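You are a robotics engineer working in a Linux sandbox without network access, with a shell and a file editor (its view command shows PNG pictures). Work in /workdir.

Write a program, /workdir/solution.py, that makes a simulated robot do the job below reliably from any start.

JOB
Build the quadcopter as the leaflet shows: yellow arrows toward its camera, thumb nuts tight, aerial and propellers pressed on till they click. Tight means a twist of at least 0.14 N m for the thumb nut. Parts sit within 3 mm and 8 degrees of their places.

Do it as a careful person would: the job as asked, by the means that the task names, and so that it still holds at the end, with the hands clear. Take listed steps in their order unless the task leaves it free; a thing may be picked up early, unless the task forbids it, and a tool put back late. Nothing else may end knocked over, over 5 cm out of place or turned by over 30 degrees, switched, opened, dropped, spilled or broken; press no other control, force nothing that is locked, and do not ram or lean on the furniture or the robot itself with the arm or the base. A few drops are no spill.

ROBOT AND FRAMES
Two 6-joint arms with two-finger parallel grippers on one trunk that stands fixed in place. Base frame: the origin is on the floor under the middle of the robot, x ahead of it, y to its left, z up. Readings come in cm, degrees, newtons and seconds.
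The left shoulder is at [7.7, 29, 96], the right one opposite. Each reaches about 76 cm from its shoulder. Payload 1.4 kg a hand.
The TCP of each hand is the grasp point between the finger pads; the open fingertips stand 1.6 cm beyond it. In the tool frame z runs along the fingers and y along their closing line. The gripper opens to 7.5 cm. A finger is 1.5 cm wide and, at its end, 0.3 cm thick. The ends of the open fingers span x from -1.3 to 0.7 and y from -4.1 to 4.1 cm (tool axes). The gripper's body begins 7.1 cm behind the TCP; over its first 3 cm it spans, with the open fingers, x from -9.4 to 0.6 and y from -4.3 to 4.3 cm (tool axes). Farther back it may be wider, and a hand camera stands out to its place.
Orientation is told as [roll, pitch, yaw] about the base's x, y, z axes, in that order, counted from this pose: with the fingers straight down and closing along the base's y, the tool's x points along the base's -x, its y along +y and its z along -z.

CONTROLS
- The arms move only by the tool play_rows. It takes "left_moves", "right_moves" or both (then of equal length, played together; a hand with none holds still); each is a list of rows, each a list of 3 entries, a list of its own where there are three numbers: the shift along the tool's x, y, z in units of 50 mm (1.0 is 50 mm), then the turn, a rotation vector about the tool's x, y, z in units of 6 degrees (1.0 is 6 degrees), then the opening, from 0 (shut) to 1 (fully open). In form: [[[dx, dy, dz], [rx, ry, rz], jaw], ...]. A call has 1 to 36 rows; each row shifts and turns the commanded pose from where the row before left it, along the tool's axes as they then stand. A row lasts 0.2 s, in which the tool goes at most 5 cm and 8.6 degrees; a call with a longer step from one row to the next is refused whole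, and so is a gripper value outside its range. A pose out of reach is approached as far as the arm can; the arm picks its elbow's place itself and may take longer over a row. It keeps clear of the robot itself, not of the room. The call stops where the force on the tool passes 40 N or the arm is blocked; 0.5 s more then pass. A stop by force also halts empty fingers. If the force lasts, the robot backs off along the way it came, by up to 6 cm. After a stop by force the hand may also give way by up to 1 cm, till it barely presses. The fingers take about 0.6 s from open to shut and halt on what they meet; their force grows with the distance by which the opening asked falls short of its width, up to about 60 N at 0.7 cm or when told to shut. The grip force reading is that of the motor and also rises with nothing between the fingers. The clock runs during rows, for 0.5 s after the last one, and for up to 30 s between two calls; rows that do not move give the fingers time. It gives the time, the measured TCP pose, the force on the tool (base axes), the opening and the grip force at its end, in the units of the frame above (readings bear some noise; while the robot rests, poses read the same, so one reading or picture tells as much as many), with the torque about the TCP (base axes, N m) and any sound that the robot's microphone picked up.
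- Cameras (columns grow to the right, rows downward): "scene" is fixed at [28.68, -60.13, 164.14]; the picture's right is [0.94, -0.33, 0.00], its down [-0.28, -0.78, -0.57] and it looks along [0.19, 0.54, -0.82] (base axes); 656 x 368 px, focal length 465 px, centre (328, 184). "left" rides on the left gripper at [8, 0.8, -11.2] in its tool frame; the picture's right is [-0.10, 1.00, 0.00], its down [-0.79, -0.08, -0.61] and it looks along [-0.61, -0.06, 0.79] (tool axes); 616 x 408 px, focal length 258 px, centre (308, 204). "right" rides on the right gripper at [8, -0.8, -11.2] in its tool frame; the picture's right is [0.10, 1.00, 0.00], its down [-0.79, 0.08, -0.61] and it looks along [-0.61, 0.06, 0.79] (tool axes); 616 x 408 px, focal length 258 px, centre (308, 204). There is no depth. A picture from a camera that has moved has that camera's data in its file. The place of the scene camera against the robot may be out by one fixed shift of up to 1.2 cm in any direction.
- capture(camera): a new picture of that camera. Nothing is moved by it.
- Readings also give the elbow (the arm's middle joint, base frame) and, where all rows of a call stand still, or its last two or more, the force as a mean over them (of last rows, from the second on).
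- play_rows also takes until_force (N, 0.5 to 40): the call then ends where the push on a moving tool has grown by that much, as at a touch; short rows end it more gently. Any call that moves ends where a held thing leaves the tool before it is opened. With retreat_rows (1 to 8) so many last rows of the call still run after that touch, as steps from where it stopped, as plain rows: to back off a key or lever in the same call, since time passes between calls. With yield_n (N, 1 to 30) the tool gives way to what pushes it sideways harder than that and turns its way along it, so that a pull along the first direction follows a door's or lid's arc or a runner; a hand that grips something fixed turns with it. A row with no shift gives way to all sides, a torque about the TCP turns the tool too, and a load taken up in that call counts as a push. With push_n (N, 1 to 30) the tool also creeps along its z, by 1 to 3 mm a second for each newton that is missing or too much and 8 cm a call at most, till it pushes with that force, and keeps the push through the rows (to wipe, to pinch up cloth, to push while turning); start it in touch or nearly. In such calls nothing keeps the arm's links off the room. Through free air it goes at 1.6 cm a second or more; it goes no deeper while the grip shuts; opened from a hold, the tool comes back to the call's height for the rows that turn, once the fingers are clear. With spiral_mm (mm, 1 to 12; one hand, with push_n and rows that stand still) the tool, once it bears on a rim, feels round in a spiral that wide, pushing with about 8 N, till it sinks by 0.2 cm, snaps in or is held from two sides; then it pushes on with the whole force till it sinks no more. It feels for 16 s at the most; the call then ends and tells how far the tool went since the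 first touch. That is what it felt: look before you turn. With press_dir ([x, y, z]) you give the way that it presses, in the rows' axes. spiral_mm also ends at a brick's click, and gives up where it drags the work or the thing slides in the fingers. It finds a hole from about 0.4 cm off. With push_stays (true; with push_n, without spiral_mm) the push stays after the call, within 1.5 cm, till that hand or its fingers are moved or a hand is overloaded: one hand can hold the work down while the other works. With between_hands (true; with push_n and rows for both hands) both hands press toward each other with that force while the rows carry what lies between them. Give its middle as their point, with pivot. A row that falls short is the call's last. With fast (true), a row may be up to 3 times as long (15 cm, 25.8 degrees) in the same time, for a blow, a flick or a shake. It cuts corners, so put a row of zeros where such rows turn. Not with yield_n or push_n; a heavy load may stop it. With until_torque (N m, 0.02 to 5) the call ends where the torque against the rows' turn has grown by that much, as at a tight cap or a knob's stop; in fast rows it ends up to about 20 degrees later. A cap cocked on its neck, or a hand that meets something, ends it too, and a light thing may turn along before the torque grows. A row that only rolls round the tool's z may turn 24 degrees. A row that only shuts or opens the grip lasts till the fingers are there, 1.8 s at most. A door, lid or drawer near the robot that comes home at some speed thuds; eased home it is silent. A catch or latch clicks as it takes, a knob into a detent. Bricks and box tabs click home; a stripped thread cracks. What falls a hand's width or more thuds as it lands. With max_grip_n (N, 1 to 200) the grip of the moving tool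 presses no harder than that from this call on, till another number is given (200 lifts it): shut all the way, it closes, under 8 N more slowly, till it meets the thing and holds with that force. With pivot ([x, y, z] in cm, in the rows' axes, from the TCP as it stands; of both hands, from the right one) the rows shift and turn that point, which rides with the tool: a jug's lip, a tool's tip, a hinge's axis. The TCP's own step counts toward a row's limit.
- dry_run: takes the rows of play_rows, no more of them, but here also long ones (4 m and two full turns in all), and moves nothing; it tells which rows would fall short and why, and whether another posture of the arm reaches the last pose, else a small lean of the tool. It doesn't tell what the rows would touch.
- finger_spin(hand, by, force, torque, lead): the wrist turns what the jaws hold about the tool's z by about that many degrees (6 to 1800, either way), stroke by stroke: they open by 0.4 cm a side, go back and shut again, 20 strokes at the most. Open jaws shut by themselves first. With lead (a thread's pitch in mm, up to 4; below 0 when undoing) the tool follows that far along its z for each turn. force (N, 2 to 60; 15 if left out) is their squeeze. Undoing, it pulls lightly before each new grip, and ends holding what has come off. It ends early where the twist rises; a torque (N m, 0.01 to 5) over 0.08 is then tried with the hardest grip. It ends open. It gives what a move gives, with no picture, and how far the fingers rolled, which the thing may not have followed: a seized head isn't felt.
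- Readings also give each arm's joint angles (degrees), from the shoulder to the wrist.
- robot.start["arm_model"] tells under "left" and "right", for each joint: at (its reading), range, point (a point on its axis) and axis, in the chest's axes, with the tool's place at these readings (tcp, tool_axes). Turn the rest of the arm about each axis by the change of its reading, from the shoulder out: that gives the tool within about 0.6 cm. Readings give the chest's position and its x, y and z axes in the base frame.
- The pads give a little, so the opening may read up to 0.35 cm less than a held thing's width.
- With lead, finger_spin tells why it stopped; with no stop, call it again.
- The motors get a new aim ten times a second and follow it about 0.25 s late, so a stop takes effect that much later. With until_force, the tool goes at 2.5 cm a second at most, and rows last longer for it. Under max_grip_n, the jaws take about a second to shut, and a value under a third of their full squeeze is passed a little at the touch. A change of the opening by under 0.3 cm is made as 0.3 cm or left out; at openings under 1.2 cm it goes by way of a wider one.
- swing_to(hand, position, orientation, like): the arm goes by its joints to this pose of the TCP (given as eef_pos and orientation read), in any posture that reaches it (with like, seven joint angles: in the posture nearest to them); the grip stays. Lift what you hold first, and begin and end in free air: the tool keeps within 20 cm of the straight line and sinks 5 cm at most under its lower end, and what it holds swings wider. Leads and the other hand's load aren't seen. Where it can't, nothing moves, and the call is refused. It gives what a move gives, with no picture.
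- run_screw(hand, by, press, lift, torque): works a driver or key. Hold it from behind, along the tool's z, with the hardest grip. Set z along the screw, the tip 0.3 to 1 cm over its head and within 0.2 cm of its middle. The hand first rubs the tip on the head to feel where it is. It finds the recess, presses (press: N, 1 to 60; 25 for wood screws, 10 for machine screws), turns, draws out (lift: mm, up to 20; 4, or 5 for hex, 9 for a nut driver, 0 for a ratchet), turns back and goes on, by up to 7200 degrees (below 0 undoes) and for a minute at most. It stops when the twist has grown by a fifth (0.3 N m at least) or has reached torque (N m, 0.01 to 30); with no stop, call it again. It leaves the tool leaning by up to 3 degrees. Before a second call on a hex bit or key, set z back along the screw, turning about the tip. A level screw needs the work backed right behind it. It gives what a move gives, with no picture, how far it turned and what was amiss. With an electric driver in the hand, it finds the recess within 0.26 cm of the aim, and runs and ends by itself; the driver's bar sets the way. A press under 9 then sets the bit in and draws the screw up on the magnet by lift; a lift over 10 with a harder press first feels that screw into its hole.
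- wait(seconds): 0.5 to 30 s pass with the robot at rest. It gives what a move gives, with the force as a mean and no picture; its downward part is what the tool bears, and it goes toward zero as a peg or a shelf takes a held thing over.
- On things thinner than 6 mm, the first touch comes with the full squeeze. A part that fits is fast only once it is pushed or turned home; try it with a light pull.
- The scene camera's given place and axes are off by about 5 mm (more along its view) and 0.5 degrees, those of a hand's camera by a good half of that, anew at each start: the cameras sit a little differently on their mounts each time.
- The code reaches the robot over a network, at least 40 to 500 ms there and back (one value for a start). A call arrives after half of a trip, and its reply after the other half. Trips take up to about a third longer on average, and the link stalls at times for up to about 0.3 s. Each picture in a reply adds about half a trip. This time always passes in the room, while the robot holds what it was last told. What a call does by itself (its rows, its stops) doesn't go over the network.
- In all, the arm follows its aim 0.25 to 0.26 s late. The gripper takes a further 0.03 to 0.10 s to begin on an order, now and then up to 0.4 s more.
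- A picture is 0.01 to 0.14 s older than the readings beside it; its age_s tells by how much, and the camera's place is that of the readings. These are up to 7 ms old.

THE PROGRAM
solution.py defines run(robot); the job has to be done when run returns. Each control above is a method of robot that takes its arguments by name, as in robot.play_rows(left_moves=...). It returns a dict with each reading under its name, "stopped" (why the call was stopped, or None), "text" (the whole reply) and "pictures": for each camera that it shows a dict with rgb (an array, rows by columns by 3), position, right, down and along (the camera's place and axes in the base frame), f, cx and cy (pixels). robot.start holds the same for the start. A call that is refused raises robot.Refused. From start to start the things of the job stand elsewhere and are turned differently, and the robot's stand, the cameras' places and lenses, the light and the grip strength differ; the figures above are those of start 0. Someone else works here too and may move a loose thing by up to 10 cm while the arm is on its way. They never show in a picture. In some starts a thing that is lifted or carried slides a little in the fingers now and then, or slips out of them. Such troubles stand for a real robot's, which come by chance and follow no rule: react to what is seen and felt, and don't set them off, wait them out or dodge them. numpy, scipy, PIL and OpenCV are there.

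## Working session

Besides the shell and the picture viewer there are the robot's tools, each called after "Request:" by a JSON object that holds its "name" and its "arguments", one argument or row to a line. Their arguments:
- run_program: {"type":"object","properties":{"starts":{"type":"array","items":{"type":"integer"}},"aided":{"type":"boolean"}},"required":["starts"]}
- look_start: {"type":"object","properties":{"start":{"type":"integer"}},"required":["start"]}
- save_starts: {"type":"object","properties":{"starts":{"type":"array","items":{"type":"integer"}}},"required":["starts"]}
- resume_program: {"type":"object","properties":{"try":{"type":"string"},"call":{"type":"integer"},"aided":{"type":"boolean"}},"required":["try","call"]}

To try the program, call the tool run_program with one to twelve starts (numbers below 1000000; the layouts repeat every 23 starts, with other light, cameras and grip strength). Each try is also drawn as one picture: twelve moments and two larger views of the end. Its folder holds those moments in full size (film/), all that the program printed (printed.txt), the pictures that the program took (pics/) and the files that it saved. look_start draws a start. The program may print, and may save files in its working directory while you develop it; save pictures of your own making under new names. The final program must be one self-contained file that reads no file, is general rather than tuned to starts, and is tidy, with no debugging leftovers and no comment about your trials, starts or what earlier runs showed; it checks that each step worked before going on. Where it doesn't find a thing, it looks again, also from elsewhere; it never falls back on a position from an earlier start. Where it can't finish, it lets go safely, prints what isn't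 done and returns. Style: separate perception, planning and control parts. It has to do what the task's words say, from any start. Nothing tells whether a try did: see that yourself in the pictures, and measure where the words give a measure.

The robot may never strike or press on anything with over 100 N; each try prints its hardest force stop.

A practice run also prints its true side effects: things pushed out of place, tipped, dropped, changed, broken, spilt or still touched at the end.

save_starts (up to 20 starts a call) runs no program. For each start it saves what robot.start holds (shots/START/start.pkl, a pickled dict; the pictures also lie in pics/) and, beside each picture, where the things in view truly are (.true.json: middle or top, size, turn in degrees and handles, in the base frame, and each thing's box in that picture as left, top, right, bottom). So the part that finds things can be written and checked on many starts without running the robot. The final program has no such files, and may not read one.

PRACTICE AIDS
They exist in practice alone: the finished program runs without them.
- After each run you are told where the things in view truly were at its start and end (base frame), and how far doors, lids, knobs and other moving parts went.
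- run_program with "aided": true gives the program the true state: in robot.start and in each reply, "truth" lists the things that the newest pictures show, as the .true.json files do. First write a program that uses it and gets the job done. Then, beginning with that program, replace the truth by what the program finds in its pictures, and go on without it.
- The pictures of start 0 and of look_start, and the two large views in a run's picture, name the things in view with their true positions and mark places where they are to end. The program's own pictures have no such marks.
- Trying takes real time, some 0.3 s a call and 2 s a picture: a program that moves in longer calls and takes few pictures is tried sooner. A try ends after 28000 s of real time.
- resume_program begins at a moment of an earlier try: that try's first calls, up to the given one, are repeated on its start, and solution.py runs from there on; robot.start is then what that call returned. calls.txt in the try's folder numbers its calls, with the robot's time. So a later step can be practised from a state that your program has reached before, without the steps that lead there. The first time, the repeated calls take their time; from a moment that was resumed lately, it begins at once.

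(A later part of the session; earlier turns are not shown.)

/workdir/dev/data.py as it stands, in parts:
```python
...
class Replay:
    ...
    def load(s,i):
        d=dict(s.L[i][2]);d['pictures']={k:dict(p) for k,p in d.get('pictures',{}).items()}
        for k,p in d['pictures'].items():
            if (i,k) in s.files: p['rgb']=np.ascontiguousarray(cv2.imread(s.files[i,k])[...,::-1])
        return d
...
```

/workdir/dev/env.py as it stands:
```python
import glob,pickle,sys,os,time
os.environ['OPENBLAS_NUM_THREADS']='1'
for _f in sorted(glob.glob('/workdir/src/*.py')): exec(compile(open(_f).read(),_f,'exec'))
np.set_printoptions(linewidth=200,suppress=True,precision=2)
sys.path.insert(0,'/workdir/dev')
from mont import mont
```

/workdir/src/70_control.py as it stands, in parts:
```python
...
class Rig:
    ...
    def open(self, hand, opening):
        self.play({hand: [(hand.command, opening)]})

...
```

```bash
cd /workdir; grep -v " glide " runs/016_start1/trace.txt | cut -c1-230 | awk '/stroke/{n++; if(n>6 && n<46){printf "%s/%s ", $4,$10; next}} {print}'
```

```text
 892.2 #0 MOVE thumb nut right (42.0,-20.3,77.1) L41 b-68 -> (57.2,-1.0,82.6) L40 b60 rear right thumb nut cost 2.5
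 903.0 #1 travel right True [-0.6 1.9 -1.3 -0.1 0.5 -0.4] other (44.2,40.0,95.7) L15 b-0
 903.0 #2 refit thumb nut 0.35 [-0.4 -3.4 -0.6 0.6 1.3 3.6]
 915.7 #11 taken True w 1.94/2.10 [-1. -0.3 0.8 0.3 -0.5 0. ]
 922.6 #12 travel right True [ 1.7 -2.9 -8.8 -0.5 0.8 -0.9] other (51.7,14.2,85.9) L40 b-4
 923.9 #15 measure [0.14] [ 1. 0.1 -1.6 -0.2 0.3 0.2] fix [-0.6 2. -2.3 -0.1 -0.2 -0.3] [ 0.9 -1.1 -0.9 0.3 0.5 0.1]
 927.2 #18 measure [0.13] [ 0.2 -0.1 -0.1 0.1 -0.3 0. ] fix [-0.5 2. -2.6 -0.1 -0.2 -0.2] [ 0.7 -1.5 -1.2 0.3 0.5 0. ]
 933.6 #21 press 5 3 part [ 0.2 -1.8 -2.7 -0.6 -0.1 0.1] F [-4.6 -1.6 3.2] 
 935.7 #22 press 6 3 part [-0.6 -0.7 1.4 -0.3 -0.2 0.3] F [-5.3 -2.2 0.6] 
 937.7 #23 press 5 0 part [-1.3 -2.7 -8.3 -0.6 0.7 -0.1] F [-1.3 -0.1 -3.5] 
 939.0 #24 press 2 0 part [ 0.8 -1.3 -0.2 -0.1 -0. -0.2] F [ 0.5 -1. 1.2] 
 939.0 #24 fast True
 939.0 #24 engaged True
 939.0 #24 lowered True [ 0.2 -2.1 5.5 -0.3 -0.3 -19.9]
 943.4 #29 measure [0.24] [-0.3 2.3 -0.2 0.2 0.5 0.1] fix [-0.4 2.3 -3.5 -0.1 -0.1 -0.3] [-0.2 1.1 -0.1 0.1 0.4 -0.1]
 943.4 #29 IN PLACE rear right thumb nut [-0.1 0.3 5.3 -0.1 0.2 -4.8] 0.24
 943.4 #29 FITTED rear right thumb nut False
 947.3 #30 travel right True [ -0. -3.1 -11.2 -0.6 1.3 -0.4] other (52.2,16.5,87.6) L13 b19
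 948.7 #33 measure [0.24] [ 0. -0.1 0.3 -0.1 -0. 0. ] fix [ 0.9 0.7 -3.1 -0.1 0.1 -0.1] [-0.5 -1.5 -0.4 0.2 0.1 -0.1]
 948.7 #33 TURN right 7 (57.6,-1.0,82.4) L45 b83 (57.0,-0.7,82.4) L45 b38 height 0.56
 958.7 #37 stroke 0.05 w 1.94 z 81.14 start -0.08 [ 1. 0.7 -0.5 0.3 -0.5 0.3] 
 958.7 #38 TRUTH {'until_torque': 0.15} [(78.0, 81.0)] [-0.01, -0.05, -0.05] 
 965.1 #40 stroke 0.07 w 1.94 z 81.13 start -0.04 [ 1.6 0.9 -1.4 0.1 -0.5 0.2] 
 965.1 #41 TRUTH {'until_torque': 0.15} [(35.0, 81.0)] [0.03, -0.01, -0.04] 
 971.7 #43 stroke 0.09 w 1.91 z 81.12 start -0.07 [ 2.4 1.7 0.9 0.3 -0.8 0.2] 
 977.8 #45 stroke 0.07 w 1.97 z 81.11 start -0.03 [ 2.2 0.7 -0.8 0.4 -0.8 0.1] 
 984.1 #47 stroke 0.02 w 1.91 z 81.10 start -0.03 [ 2.1 1.6 -2.4 0.3 -0.8 0.3] 
 990.2 #49 stroke 0.10 w 1.91 z 81.09 start -0.03 [ 3. 2.3 -1.5 0.3 -0.6 0.3] 
0.01/-0.06 0.08/-0.04 0.06/0.00 0.09/-0.05 0.12/-0.03 0.08/-0.03 0.06/-0.06 0.07/0.00 0.09/0.02 0.08/-0.02 0.07/-0.07 0.10/-0.10 0.08/-0.03 0.09/-0.01 0.09/-0.01 0.07/-0.02 0.11/-0.04 0.10/-0.05 0.12/-0.01 0.10/-0.01 0.04/-0.08 0.08/-0.06 0.09/-0.04 0.07/-0.05 0.10/-0.03 0.10/-0.07 0.13/0.01 1157.5 #104 TRUTH {'until_torque': 0.15} [(156.0, 80.7)] [-0.04, -0.01, 0.0] 
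0.10/-0.05 0.11/-0.11 0.03/-0.11 0.04/-0.15 0.11/-0.13 0.10/-0.10 0.11/-0.15 0.04/-0.17 0.11/-0.05 0.08/-0.08 0.09/-0.06 0.07/-0.13 1238.2 #130 stroke 0.07 w 1.88 z 80.69 start -0.10 [10.3 9.4 -5.3 0.2 -0.9 -0.3] 
1244.1 #132 stroke 0.09 w 1.86 z 80.68 start -0.23 [10.2 9.7 -5.3 0.4 -1. -0. ] 
1250.0 #134 stroke 0.12 w 1.86 z 80.67 start -0.10 [10.3 9.9 -5. 0.2 -1.2 -0.2] 
1256.1 #136 stroke 0.09 w 1.88 z 80.66 start -0.07 [10.5 9.9 -5.7 0.4 -1.3 -0.3] 
1262.6 #138 stroke 0.04 w 1.83 z 80.65 start -0.09 [10.3 10.6 -5.1 -0. -1.2 0.1] 
1268.7 #140 stroke 0.10 w 1.83 z 80.64 start -0.11 [10.9 10.8 -5.8 0.2 -1.1 -0.1] 
1275.2 #142 stroke 0.15 w 1.83 z 80.63 start -0.05 [11. 10.2 -4.9 0.5 -1.4 -0.2] 
1275.2 #143 TRUTH {'until_torque': 0.15} [(50.0, 80.6)] [0.02, 0.01, -0.01] 
1282.4 #145 !! stopped in row 6 (right hand): the torque grew by the amount asked; the commanded pose is now the measured one
1282.4 #145 stroke 0.01 w 1.86 z 80.62 start -0.08 [12.3 11.3 -7.9 0.8 -1.3 5.1] stopped in row 6 (ri
1282.4 #146 TRUTH {'until_torque': 0.15} [(12.0, 80.5)] [-0.02, 0.0, -0.02] stopped in row 6 (right hand): the torque grew by the amount asked; the commanded pose is now the measured one
1287.6 #148 !! stopped in row 3 (right hand): the torque grew by the amount asked; the commanded pose is now the measured one
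1287.6 #148 stroke -0.03 w 1.88 z 80.61 start -0.08 [ 4.5 1.7 7.5 0.1 -1.9 30.7] stopped in row 3 (ri
1287.6 #149 TRUTH {'until_torque': 0.15} [(-1.0, 80.5)] [0.0, 0.0, -0.03] stopped in row 3 (right hand): the torque grew by the amount asked; the commanded pose is now the measured one
1291.8 #151 !! stopped in row 3 (right hand): the torque grew by the amount asked; the commanded pose is now the measured one
1291.8 #151 stroke -0.05 w 1.91 z 80.60 start -0.06 [ 5.9 2.6 8.5 0.2 -1.7 39.9] stopped in row 3 (ri
1291.8 #152 TRUTH {'until_torque': 0.15} [(-2.0, 80.5)] [0.01, -0.04, 0.02] stopped in row 3 (right hand): the torque grew by the amount asked; the commanded pose is now the measured one
1295.8 #156 measure [0.21] [-0.1 -0.1 0.7 -0.2 -0.2 0.1] fix [-1. -0.2 -0.1 0.2 -0.3 0.4] [ 0.5 -1.3 -0.8 0.2 0.3 0.2]
1295.8 #156 TIGHT rear right thumb nut True [-0.2 0.1 0.8 -0.3 -0.1 -4.7]
1307.7 #161 !! stopped in row 3 (right hand): the torque grew by the amount asked; the commanded pose is now the measured one
1307.7 #161 stroke -0.04 w 1.91 z 80.66 start -0.21 [ 4.6 -2.3 -1.2 -0.2 0.2 39.5] stopped in row 3 (ri
1307.7 #162 TRUTH {'until_torque': 0.1} [(2.0, 80.5)] [0.0, -0.02, -0.01] stopped in row 3 (right hand): the torque grew by the amount asked; the commanded pose is now the measured one
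1312.0 #164 !! stopped in row 3 (right hand): the torque grew by the amount asked; the commanded pose is now the measured one
1312.0 #164 stroke -0.08 w 1.91 z 80.66 start -0.18 [ 3.9 -3.4 -0.2 -0.3 0.3 35.1] stopped in row 3 (ri
1312.0 #165 TRUTH {'until_torque': 0.15} [(-2.0, 80.5)] [0.01, -0.02, 0.01] stopped in row 3 (right hand): the torque grew by the amount asked; the commanded pose is now the measured one
1316.6 #167 !! stopped in row 3 (right hand): the torque grew by the amount asked; the commanded pose is now the measured one
1316.6 #167 stroke -0.05 w 1.91 z 80.66 start -0.07 [ 4.9 1.4 1.8 0.3 -0.8 28.1] stopped in row 3 (ri
1316.6 #168 TRUTH {'until_torque': 0.2} [(-9.0, 80.5)] [-0.04, -0.01, 0.01] stopped in row 3 (right hand): the torque grew by the amount asked; the commanded pose is now the measured one
1321.0 #170 !! stopped in row 3 (right hand): the torque grew by the amount asked; the commanded pose is now the measured one
1321.0 #170 stroke -0.13 w 1.97 z 80.66 start -0.05 [ 4.8 -1.9 0.6 -0.3 0. 39.7] stopped in row 3 (ri
1321.0 #171 TRUTH {'until_torque': 0.2} [(-12.0, 80.5)] [0.02, -0.02, -0.02] stopped in row 3 (right hand): the torque grew by the amount asked; the commanded pose is now the measured one
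1325.2 #173 !! stopped in row 3 (right hand): the torque grew by the amount asked; the commanded pose is now the measured one
1325.2 #173 stroke -0.11 w 1.97 z 80.66 start -0.13 [ 4.2 -2.3 -1.3 -0.3 0.1 36.2] stopped in row 3 (ri
1325.2 #174 TRUTH {'until_torque': 0.25} [(-21.0, 80.5)] [-0.04, -0.01, -0.01] stopped in row 3 (right hand): the torque grew by the amount asked; the commanded pose is now the measured one
1329.3 #176 !! stopped in row 3 (right hand): the torque grew by the amount asked; the commanded pose is now the measured one
1329.3 #176 stroke -0.15 w 1.91 z 80.66 start -0.14 [ 4.7 -0.8 0.9 0.1 -0. 38.7] stopped in row 3 (ri
1329.3 #177 TRUTH {'until_torque': 0.3} [(-30.0, 80.5)] [-0.01, -0.07, 0.0] stopped in row 3 (right hand): the torque grew by the amount asked; the commanded pose is now the measured one
1333.6 #179 !! stopped in row 3 (right hand): the torque grew by the amount asked; the commanded pose is now the measured one
1333.6 #179 stroke -0.21 w 1.91 z 80.66 start -0.14 [ 3.9 -2.1 -0.7 -0.3 -0.1 34.8] stopped in row 3 (ri
1333.6 #180 TRUTH {'until_torque': 0.3} [(-34.0, 80.5)] [-0.01, -0.02, -0.02] stopped in row 3 (right hand): the torque grew by the amount asked; the commanded pose is now the measured one
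1338.0 #182 !! stopped in row 3 (right hand): the torque grew by the amount asked; the commanded pose is now the measured one
1338.0 #182 stroke 0.03 w 1.91 z 80.66 start -0.26 [ 4.1 0.3 1.8 0. -0.8 30.5] stopped in row 3 (ri
1338.0 #183 TRUTH {'until_torque': 0.4} [(-36.0, 80.5)] [0.02, 0.02, -0.02] stopped in row 3 (right hand): the torque grew by the amount asked; the commanded pose is now the measured one
1343.4 #185 !! stopped in row 5 (right hand): the torque grew by the amount asked; the commanded pose is now the measured one
1343.4 #185 stroke 0.01 w 1.94 z 80.66 start -0.16 [ 2.3 0. 0.4 -0.2 -0.4 20.3] stopped in row 5 (ri
1343.4 #186 TRUTH {'until_torque': 0.5} [(-45.0, 80.5)] [-0.03, 0.0, -0.02] stopped in row 5 (right hand): the torque grew by the amount asked; the commanded pose is now the measured one
1349.8 #188 stroke 0.25 w 1.97 z 80.66 start -0.07 [ 1.1 0.6 0.6 -0.4 -0.3 1.1] 
1349.8 #189 TRUTH {'until_torque': 0.7} [(-49.0, 80.5)] [-0.01, -0.05, 0.0] 
1353.9 #191 !! REGAIN right [-0.8 -1.1 -4.8 -0.3 0.5 -0.1]
1355.1 #192 !! stopped in row 1 (right hand): the force on the tool changed by as much as was asked; the commanded pose now lies on the row's line, as far along as the tool got
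1355.1 #192 !! REGAIN left [ 0.3 -0.2 1.6 -0.2 0.2 0. ]
1356.3 #193 !! stopped in row 1 (left hand): the force on the tool changed by as much as was asked; the commanded pose now lies on the row's line, as far along as the tool got
1356.3 #193 MOVE green propeller right (53.1,-19.7,77.0) L11 b-3 -> (38.2,6.7,77.0) L10 b113 spot cost 17.0
1362.5 #194 travel right True [ 1.9 2. 2.1 0.2 -0.5 0.3] other (44.2,40.1,95.6) L15 b0
1362.5 #195 refit green propeller 0.53 [ 1.5 -1.4 -0.3 -2.3 3.5 -0.4]
1376.4 #205 taken True w 2.00/2.00 [ 0.3 -0.5 -0.3 1.2 2.6 -0.7]
1383.4 #206 travel right True [ 0. -1.1 2.7 -0. 0. -0.1] other (44.2,40.1,95.7) L15 b0
1391.7 #213 refit green propeller 0.49 [ 1.1 1.6 -0.1 -1.9 -4.6 0.1]
1391.7 #213 MOVE green propeller left (36.9,6.6,77.0) L-34 b-157 -> (62.9,7.1,82.0) L60 b-44 rear right green propeller cost 8.7
1399.0 #214 travel left True [ 0.6 0.3 -0.7 -0.5 -0.1 -0.1] other (44.2,-40.0,95.8) L15 b0
1399.0 #215 refit green propeller 0.51 [ 1.2 -2.2 -0.7 2.2 -0.5 -0.5]
1412.5 #225 refit green propeller 0.47 [ 1.2 1.4 -1. -1. -1.1 -6.1]
1412.5 #225 taken False w 3.31/1.57 
1412.5 #225 MOVE green propeller left (38.3,7.4,77.0) L10 b-73 -> (43.8,23.1,77.4) L10 b7 spot cost 17.1
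1420.2 #226 travel left True [ 2.4 -2.9 1.7 -0.2 -0.5 -0.2] other (44.1,-40.0,95.8) L15 b0
1420.2 #227 refit green propeller 0.58 [ 0. -5. -0.2 -0.7 2.9 0.2]
1429.9 #234 IN HAND [ 4.2 0.6 -11. -17. 11.9 2.1] 0.55
1429.9 #234 taken True w 2.09/2.00 [ 1.8 -0.3 -11. -16.9 11.1 4.7]
1429.9 #234 ADAPTED [ 1.8 -0.3 -11. -16.9 11.1 4.7] spot (46.4,23.8,77.6) L21 b24
1436.4 #235 travel left True [ 0.2 -0.1 -1.2 0. -0.3 0.1] other (44.1,-40.0,95.8) L15 b0
1444.6 #242 refit green propeller 0.15 [ 1.9 -3.8 0.1 -4.2 2.2 1.3]
1444.6 #242 MOVE green propeller left (46.1,22.4,77.0) L36 b26 -> (62.9,5.9,81.6) L40 b16 rear right green propeller cost 7.4
1449.9 #243 travel left True [ 2.8 0.5 2.3 -0.4 -0.6 0.1] other (44.1,-40.0,95.8) L15 b0
1449.9 #244 refit green propeller 0.16 [-0.6 -1.8 1.4 1.1 -1.1 3.9]
1465.6 #255 refit green propeller 0.14 [-7.3 -2.6 0.2 -1.5 6.5 3.2]
1465.6 #255 taken False w 3.31/1.57 
1465.6 #255 MOVE green propeller left (45.8,23.5,78.0) L45 b-56 -> (63.2,6.9,82.6) L40 b-44 rear right green propeller cost 8.5
1471.3 #256 travel left True [ 2. -1.4 0.8 0.1 -0.7 0.1] other (44.1,-40.0,95.8) L15 b0
1471.3 #257 refit green propeller 0.23 [ 11.9 9.8 1.1 -1. -12.6 -1.9]
1471.3 #257 taken False w 3.31/1.57 
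1471.3 #257 MOVE white propeller right (38.6,-38.1,77.5) L45 b-90 -> (63.1,-12.1,81.6) L44 b-14 rear left white propeller cost 5.2
1476.6 #258 travel right True [-0.4 -1.1 -0.1 0.1 0.1 0. ] other (45.5,24.2,81.1) L45 b-56
1476.6 #259 refit white propeller 0.43 [-0.8 2.4 1.3 0.2 -0.4 0.4]
1486.4 #266 taken True w 1.45/1.57 [ 0.5 0.2 -0. -0.7 1.2 -0.1]
1491.4 #267 travel right True [ 2.3 -1.1 4.1 0.2 -0.2 -0.4] other (45.4,24.2,81.0) L45 b-56
1492.9 #270 measure [0.17 0.33] [ 2. 0.3 -0.5 0.1 0.4 0.7] [-0.6 -0.8 -1.5 -1.9 -0.4 0.8] fix [ 0.2 -0.2 0.2 -0.3 0. -0.3] [-1.5 0.5 -0. -0.1 0.1 0. ]
1496.0 #273 measure [0.11 0.32] [-0.3 -0.5 -0.2 0.5 -0. -0.1] [ 0.1 -0. -0.3 -0.8 0.4 -0.3] fix [ 0.2 -0. -0.3 -0.3 0. -0.3] [-1.2 0.9 -1.2 -0.1 0. -0.1]
1502.5 #276 press 5 3 part [-1.9 -0.4 -0.5 -0.1 0.8 0.2] F [-1.8 -0.4 1.1] 
1504.0 #277 press 3 0 part [-1.1 1.2 3.3 0.1 0. -0. ] F [ 7.6 2.1 -0.4] 
1505.4 #280 measure [0.14 0.34] [-0.5 0.2 0. -0.4 0.2 -1. ] [ 0.1 -0. -0.1 -0.4 0.1 -0.1] fix [-0.1 0.5 0.1 -0.3 0. -0.3] [-0.8 1.6 -1.3 -0.1 0.1 -0.2]
1512.0 #283 press 5 3 part [ 1.3 0.8 -3.3 0.2 -0.2 -0.3] F [0.3 0.2 2.7] 
1512.0 #283 engaged True
1515.5 #284 press 12 23 part [ 2.2 -3.3 0.2 -0.1 -0.4 -0.8] F [-2.4 -2.4 -0.5] 
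1518.9 #285 press 12 26 part [ 2.4 -0.7 -0.7 0.2 -0.9 -0.1] F [ 1.5 0.4 -1. ] 
1522.3 #286 press 12 30 part [ 5.7 -1.5 -5.9 0.1 -0.3 -1.1] F [-5.7 -2.6 -0.1] 
1525.7 #287 press 12 32 part [ 3.7 -4.3 -2.5 -0.1 -0.5 -0.9] F [ 5.1 1.6 -1.3] 
1527.7 #288 press 5 0 part [ 1.2 -0.7 -0. 0. 0.1 -0.2] F [-2.7 -1.1 -2.3] 
1529.0 #289 press 2 0 part [ 2.2 -0. 3. 0.2 -0.2 -0.1] F [-2.4 -1. 0.7] 
1529.0 #289 fast False
1533.6 #292 travel right True [-2.6 -0.2 -5. -0.6 0.5 0.3] other (45.4,24.2,81.0) L45 b-55
1535.0 #295 measure [0.02 0.02] [-1.9 1. -2.6 -0.3 -4.1 2.3] [ 0.1 0.4 0.2 0.1 0.1 -0.1] fix [ 0. 0. 0.6 -0.3 0.1 -0.4] [-0.6 2.2 -1.6 0.1 0.2 -0.1]
1538.5 #296 travel right True [-0.5 0.1 0.9 -0. -0.3 -0.2] other (45.4,24.2,80.9) L45 b-55
1540.1 #299 measure [0.03 0.17] [-0.1 -1.1 1.1 -0. 2.5 -2.5] [-0.4 -1.1 -0.6 -0.2 0.7 -0.6] fix [ 0.2 0.2 0.2 -0.3 0.1 -0.3] [-1.1 2.8 0.2 -0.4 -0.1 -0.3]
1543.8 #300 travel right True [-0.8 -1.9 -5.7 -0.5 0.9 0.1] other (45.4,24.2,80.9) L45 b-55
1545.1 #303 measure [0.02 0.32] [-1.5 0.1 -0.2 0.4 -1.6 0.6] [ 0.7 0.4 -0. 0.2 -0.2 -1.8] fix [ 0.3 -0. 0.3 -0.3 0.1 -0.4] [-1.8 1.8 3.2 -0.2 0.1 -0.3]
1545.1 #303 SET ASIDE
1550.0 #304 travel right True [ 1.7 -0.1 4.3 -0.1 -0. -0.2] other (45.3,24.2,80.9) L45 b-55
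1559.8 #312 refit white propeller 0.59 [ 2.1 0.8 1.9 1.1 0. -10.1]
1559.8 #312 MOVE white propeller right (44.1,-20.9,77.1) L45 b-11 -> (63.0,-12.2,81.6) L44 b-16 rear left white propeller cost 6.9
1562.7 #313 travel right True [ 0.5 -1.1 1.4 -0.1 0. 0.3] other (45.3,24.2,80.9) L45 b-55
1562.7 #314 refit white propeller 0.54 [-1.9 1.1 0.2 -1.1 0.3 0.1]
1572.5 #321 taken True w 1.45/1.57 [ 0.3 -0.5 -0.1 -0.1 -0.3 -0.9]
1575.9 #322 travel right True [-1.9 -2.3 2.5 0.1 0. 0.2] other (45.3,24.2,80.9) L45 b-55
1577.4 #325 measure [0.19 0.36] [-0.4 0.4 3.2 -0. 0.1 -0. ] [ 0.3 0. -0.3 -0.2 -0.3 -0.7] fix [-0.1 0.2 0.3 -0.3 0.1 -0.3] [-1.9 1.2 1.4 -0.1 0.2 -0.3]
1580.8 #328 measure [0.13 0.35] [ 0.4 0.4 0. -0.8 0.7 0.1] [ 0.1 0. -0.2 -0.2 -0.2 -0.4] fix [-0.3 0.1 0.2 -0.3 0.1 -0.3] [-0.9 0.4 0.6 -0.1 0.1 -0.2]
1587.2 #331 press 5 3 part [-4.5 1.1 -6.4 0.1 1.1 0.1] F [0.9 0.5 2.9] 
1587.2 #331 engaged True
1590.5 #332 press 12 23 part [-2.5 0.6 0.8 -0.4 0.4 -0.4] F [ 7.7 3.5 -0.5] 
1593.9 #333 press 12 26 part [-0.9 -1.3 2.7 -0.2 0.4 -0. ] F [6.6 2.7 0.2] 
1597.4 #334 !! heard: snap
1597.4 #334 press 12 30 part [-1.6 0.2 -1.4 -0.3 -0.3 -0.5] F [ 0.4 0.1 -0.1] 
1601.9 #337 FITTED rear left white propeller True
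```

```bash
cd /workdir; python3 dev/show.py 016_1 279:0,0,0.5,3 280:0,0,0.5,3 294:0,0,0.5,3 295:0,0,0.5,3 327:0,0,0.5,3 328:0,0,0.5,3  2>&1 | tail -3; python3 - <<'E'
import json,glob
for n in range(23):
    T={}
    for f in glob.glob(f'shots/{n}/pics/*.true.json')+glob.glob(f'shots/{n}/*.true.json'):
        d=json.load(open(f)); d=d if isinstance(d,list) else d.get('things',d)
        for t in d:
            if t['name']=='propeller': T[tuple(t['centre'])]=t.get('tilt')
    print(n,[(k[0],k[1],v) for k,v in T.items()])
E
```

```text
0 [(37.7, -27.3, 93)]
1 [(39.5, -39.0, 0)]
2 [(45.0, -41.2, 93)]
3 [(37.6, -42.9, 93)]
4 [(36.4, -43.0, 93)]
5 [(39.5, -34.0, 0)]
6 [(57.1, -19.9, 93)]
7 [(41.6, -32.9, 93)]
8 [(39.5, -44.0, 0)]
9 [(36.9, -31.5, 90)]
10 [(35.9, -22.6, 93)]
11 [(39.5, -34.0, 0)]
12 [(39.5, -29.0, 0)]
13 [(41.6, -20.1, 93)]
14 [(40.3, -29.3, 93)]
15 [(43.3, -17.4, 93)]
16 [(39.5, -24.0, 0)]
17 [(42.9, -2.3, 93)]
18 [(43.6, -11.7, 93)]
19 [(39.5, -24.0, 0)]
20 [(39.5, -29.0, 0)]
21 [(58.1, -22.1, 93)]
22 [(41.4, -12.7, 93)]
```

```bash
cd /workdir; ls; wc -l src/*; ls runs
```

```text
build.sh
dev
hist
pics
runs
shots
solution.py
src
start0
   223 src/10_geometry.py
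   258 src/20_parts.py
   175 src/30_kinematics.py
   195 src/40_views.py
   171 src/45_fit.py
   278 src/50_find.py
   112 src/55_scene.py
   615 src/60_plan.py
   199 src/70_control.py
   483 src/80_job.py
  2709 total
003_start0
004_start0
005_start0
005_start3
005_start9
006_start0
007_start0
007_start1
007_start2
007_start3
007_start4
007_start5
008_start0
008_start1
008_start10
008_start11
008_start2
008_start3
008_start4
008_start5
008_start6
008_start7
008_start8
008_start9
009_start12
009_start13
009_start14
009_start15
009_start16
009_start17
009_start18
009_start19
009_start20
009_start21
009_start22
010_start0
010_start1
010_start2
010_start3
010_start4
010_start5
011_start0
011_start1
011_start2
011_start4
012_start0
012_start1
012_start2
012_start4
013_start1
014_start1
015_start1
016_start1
```

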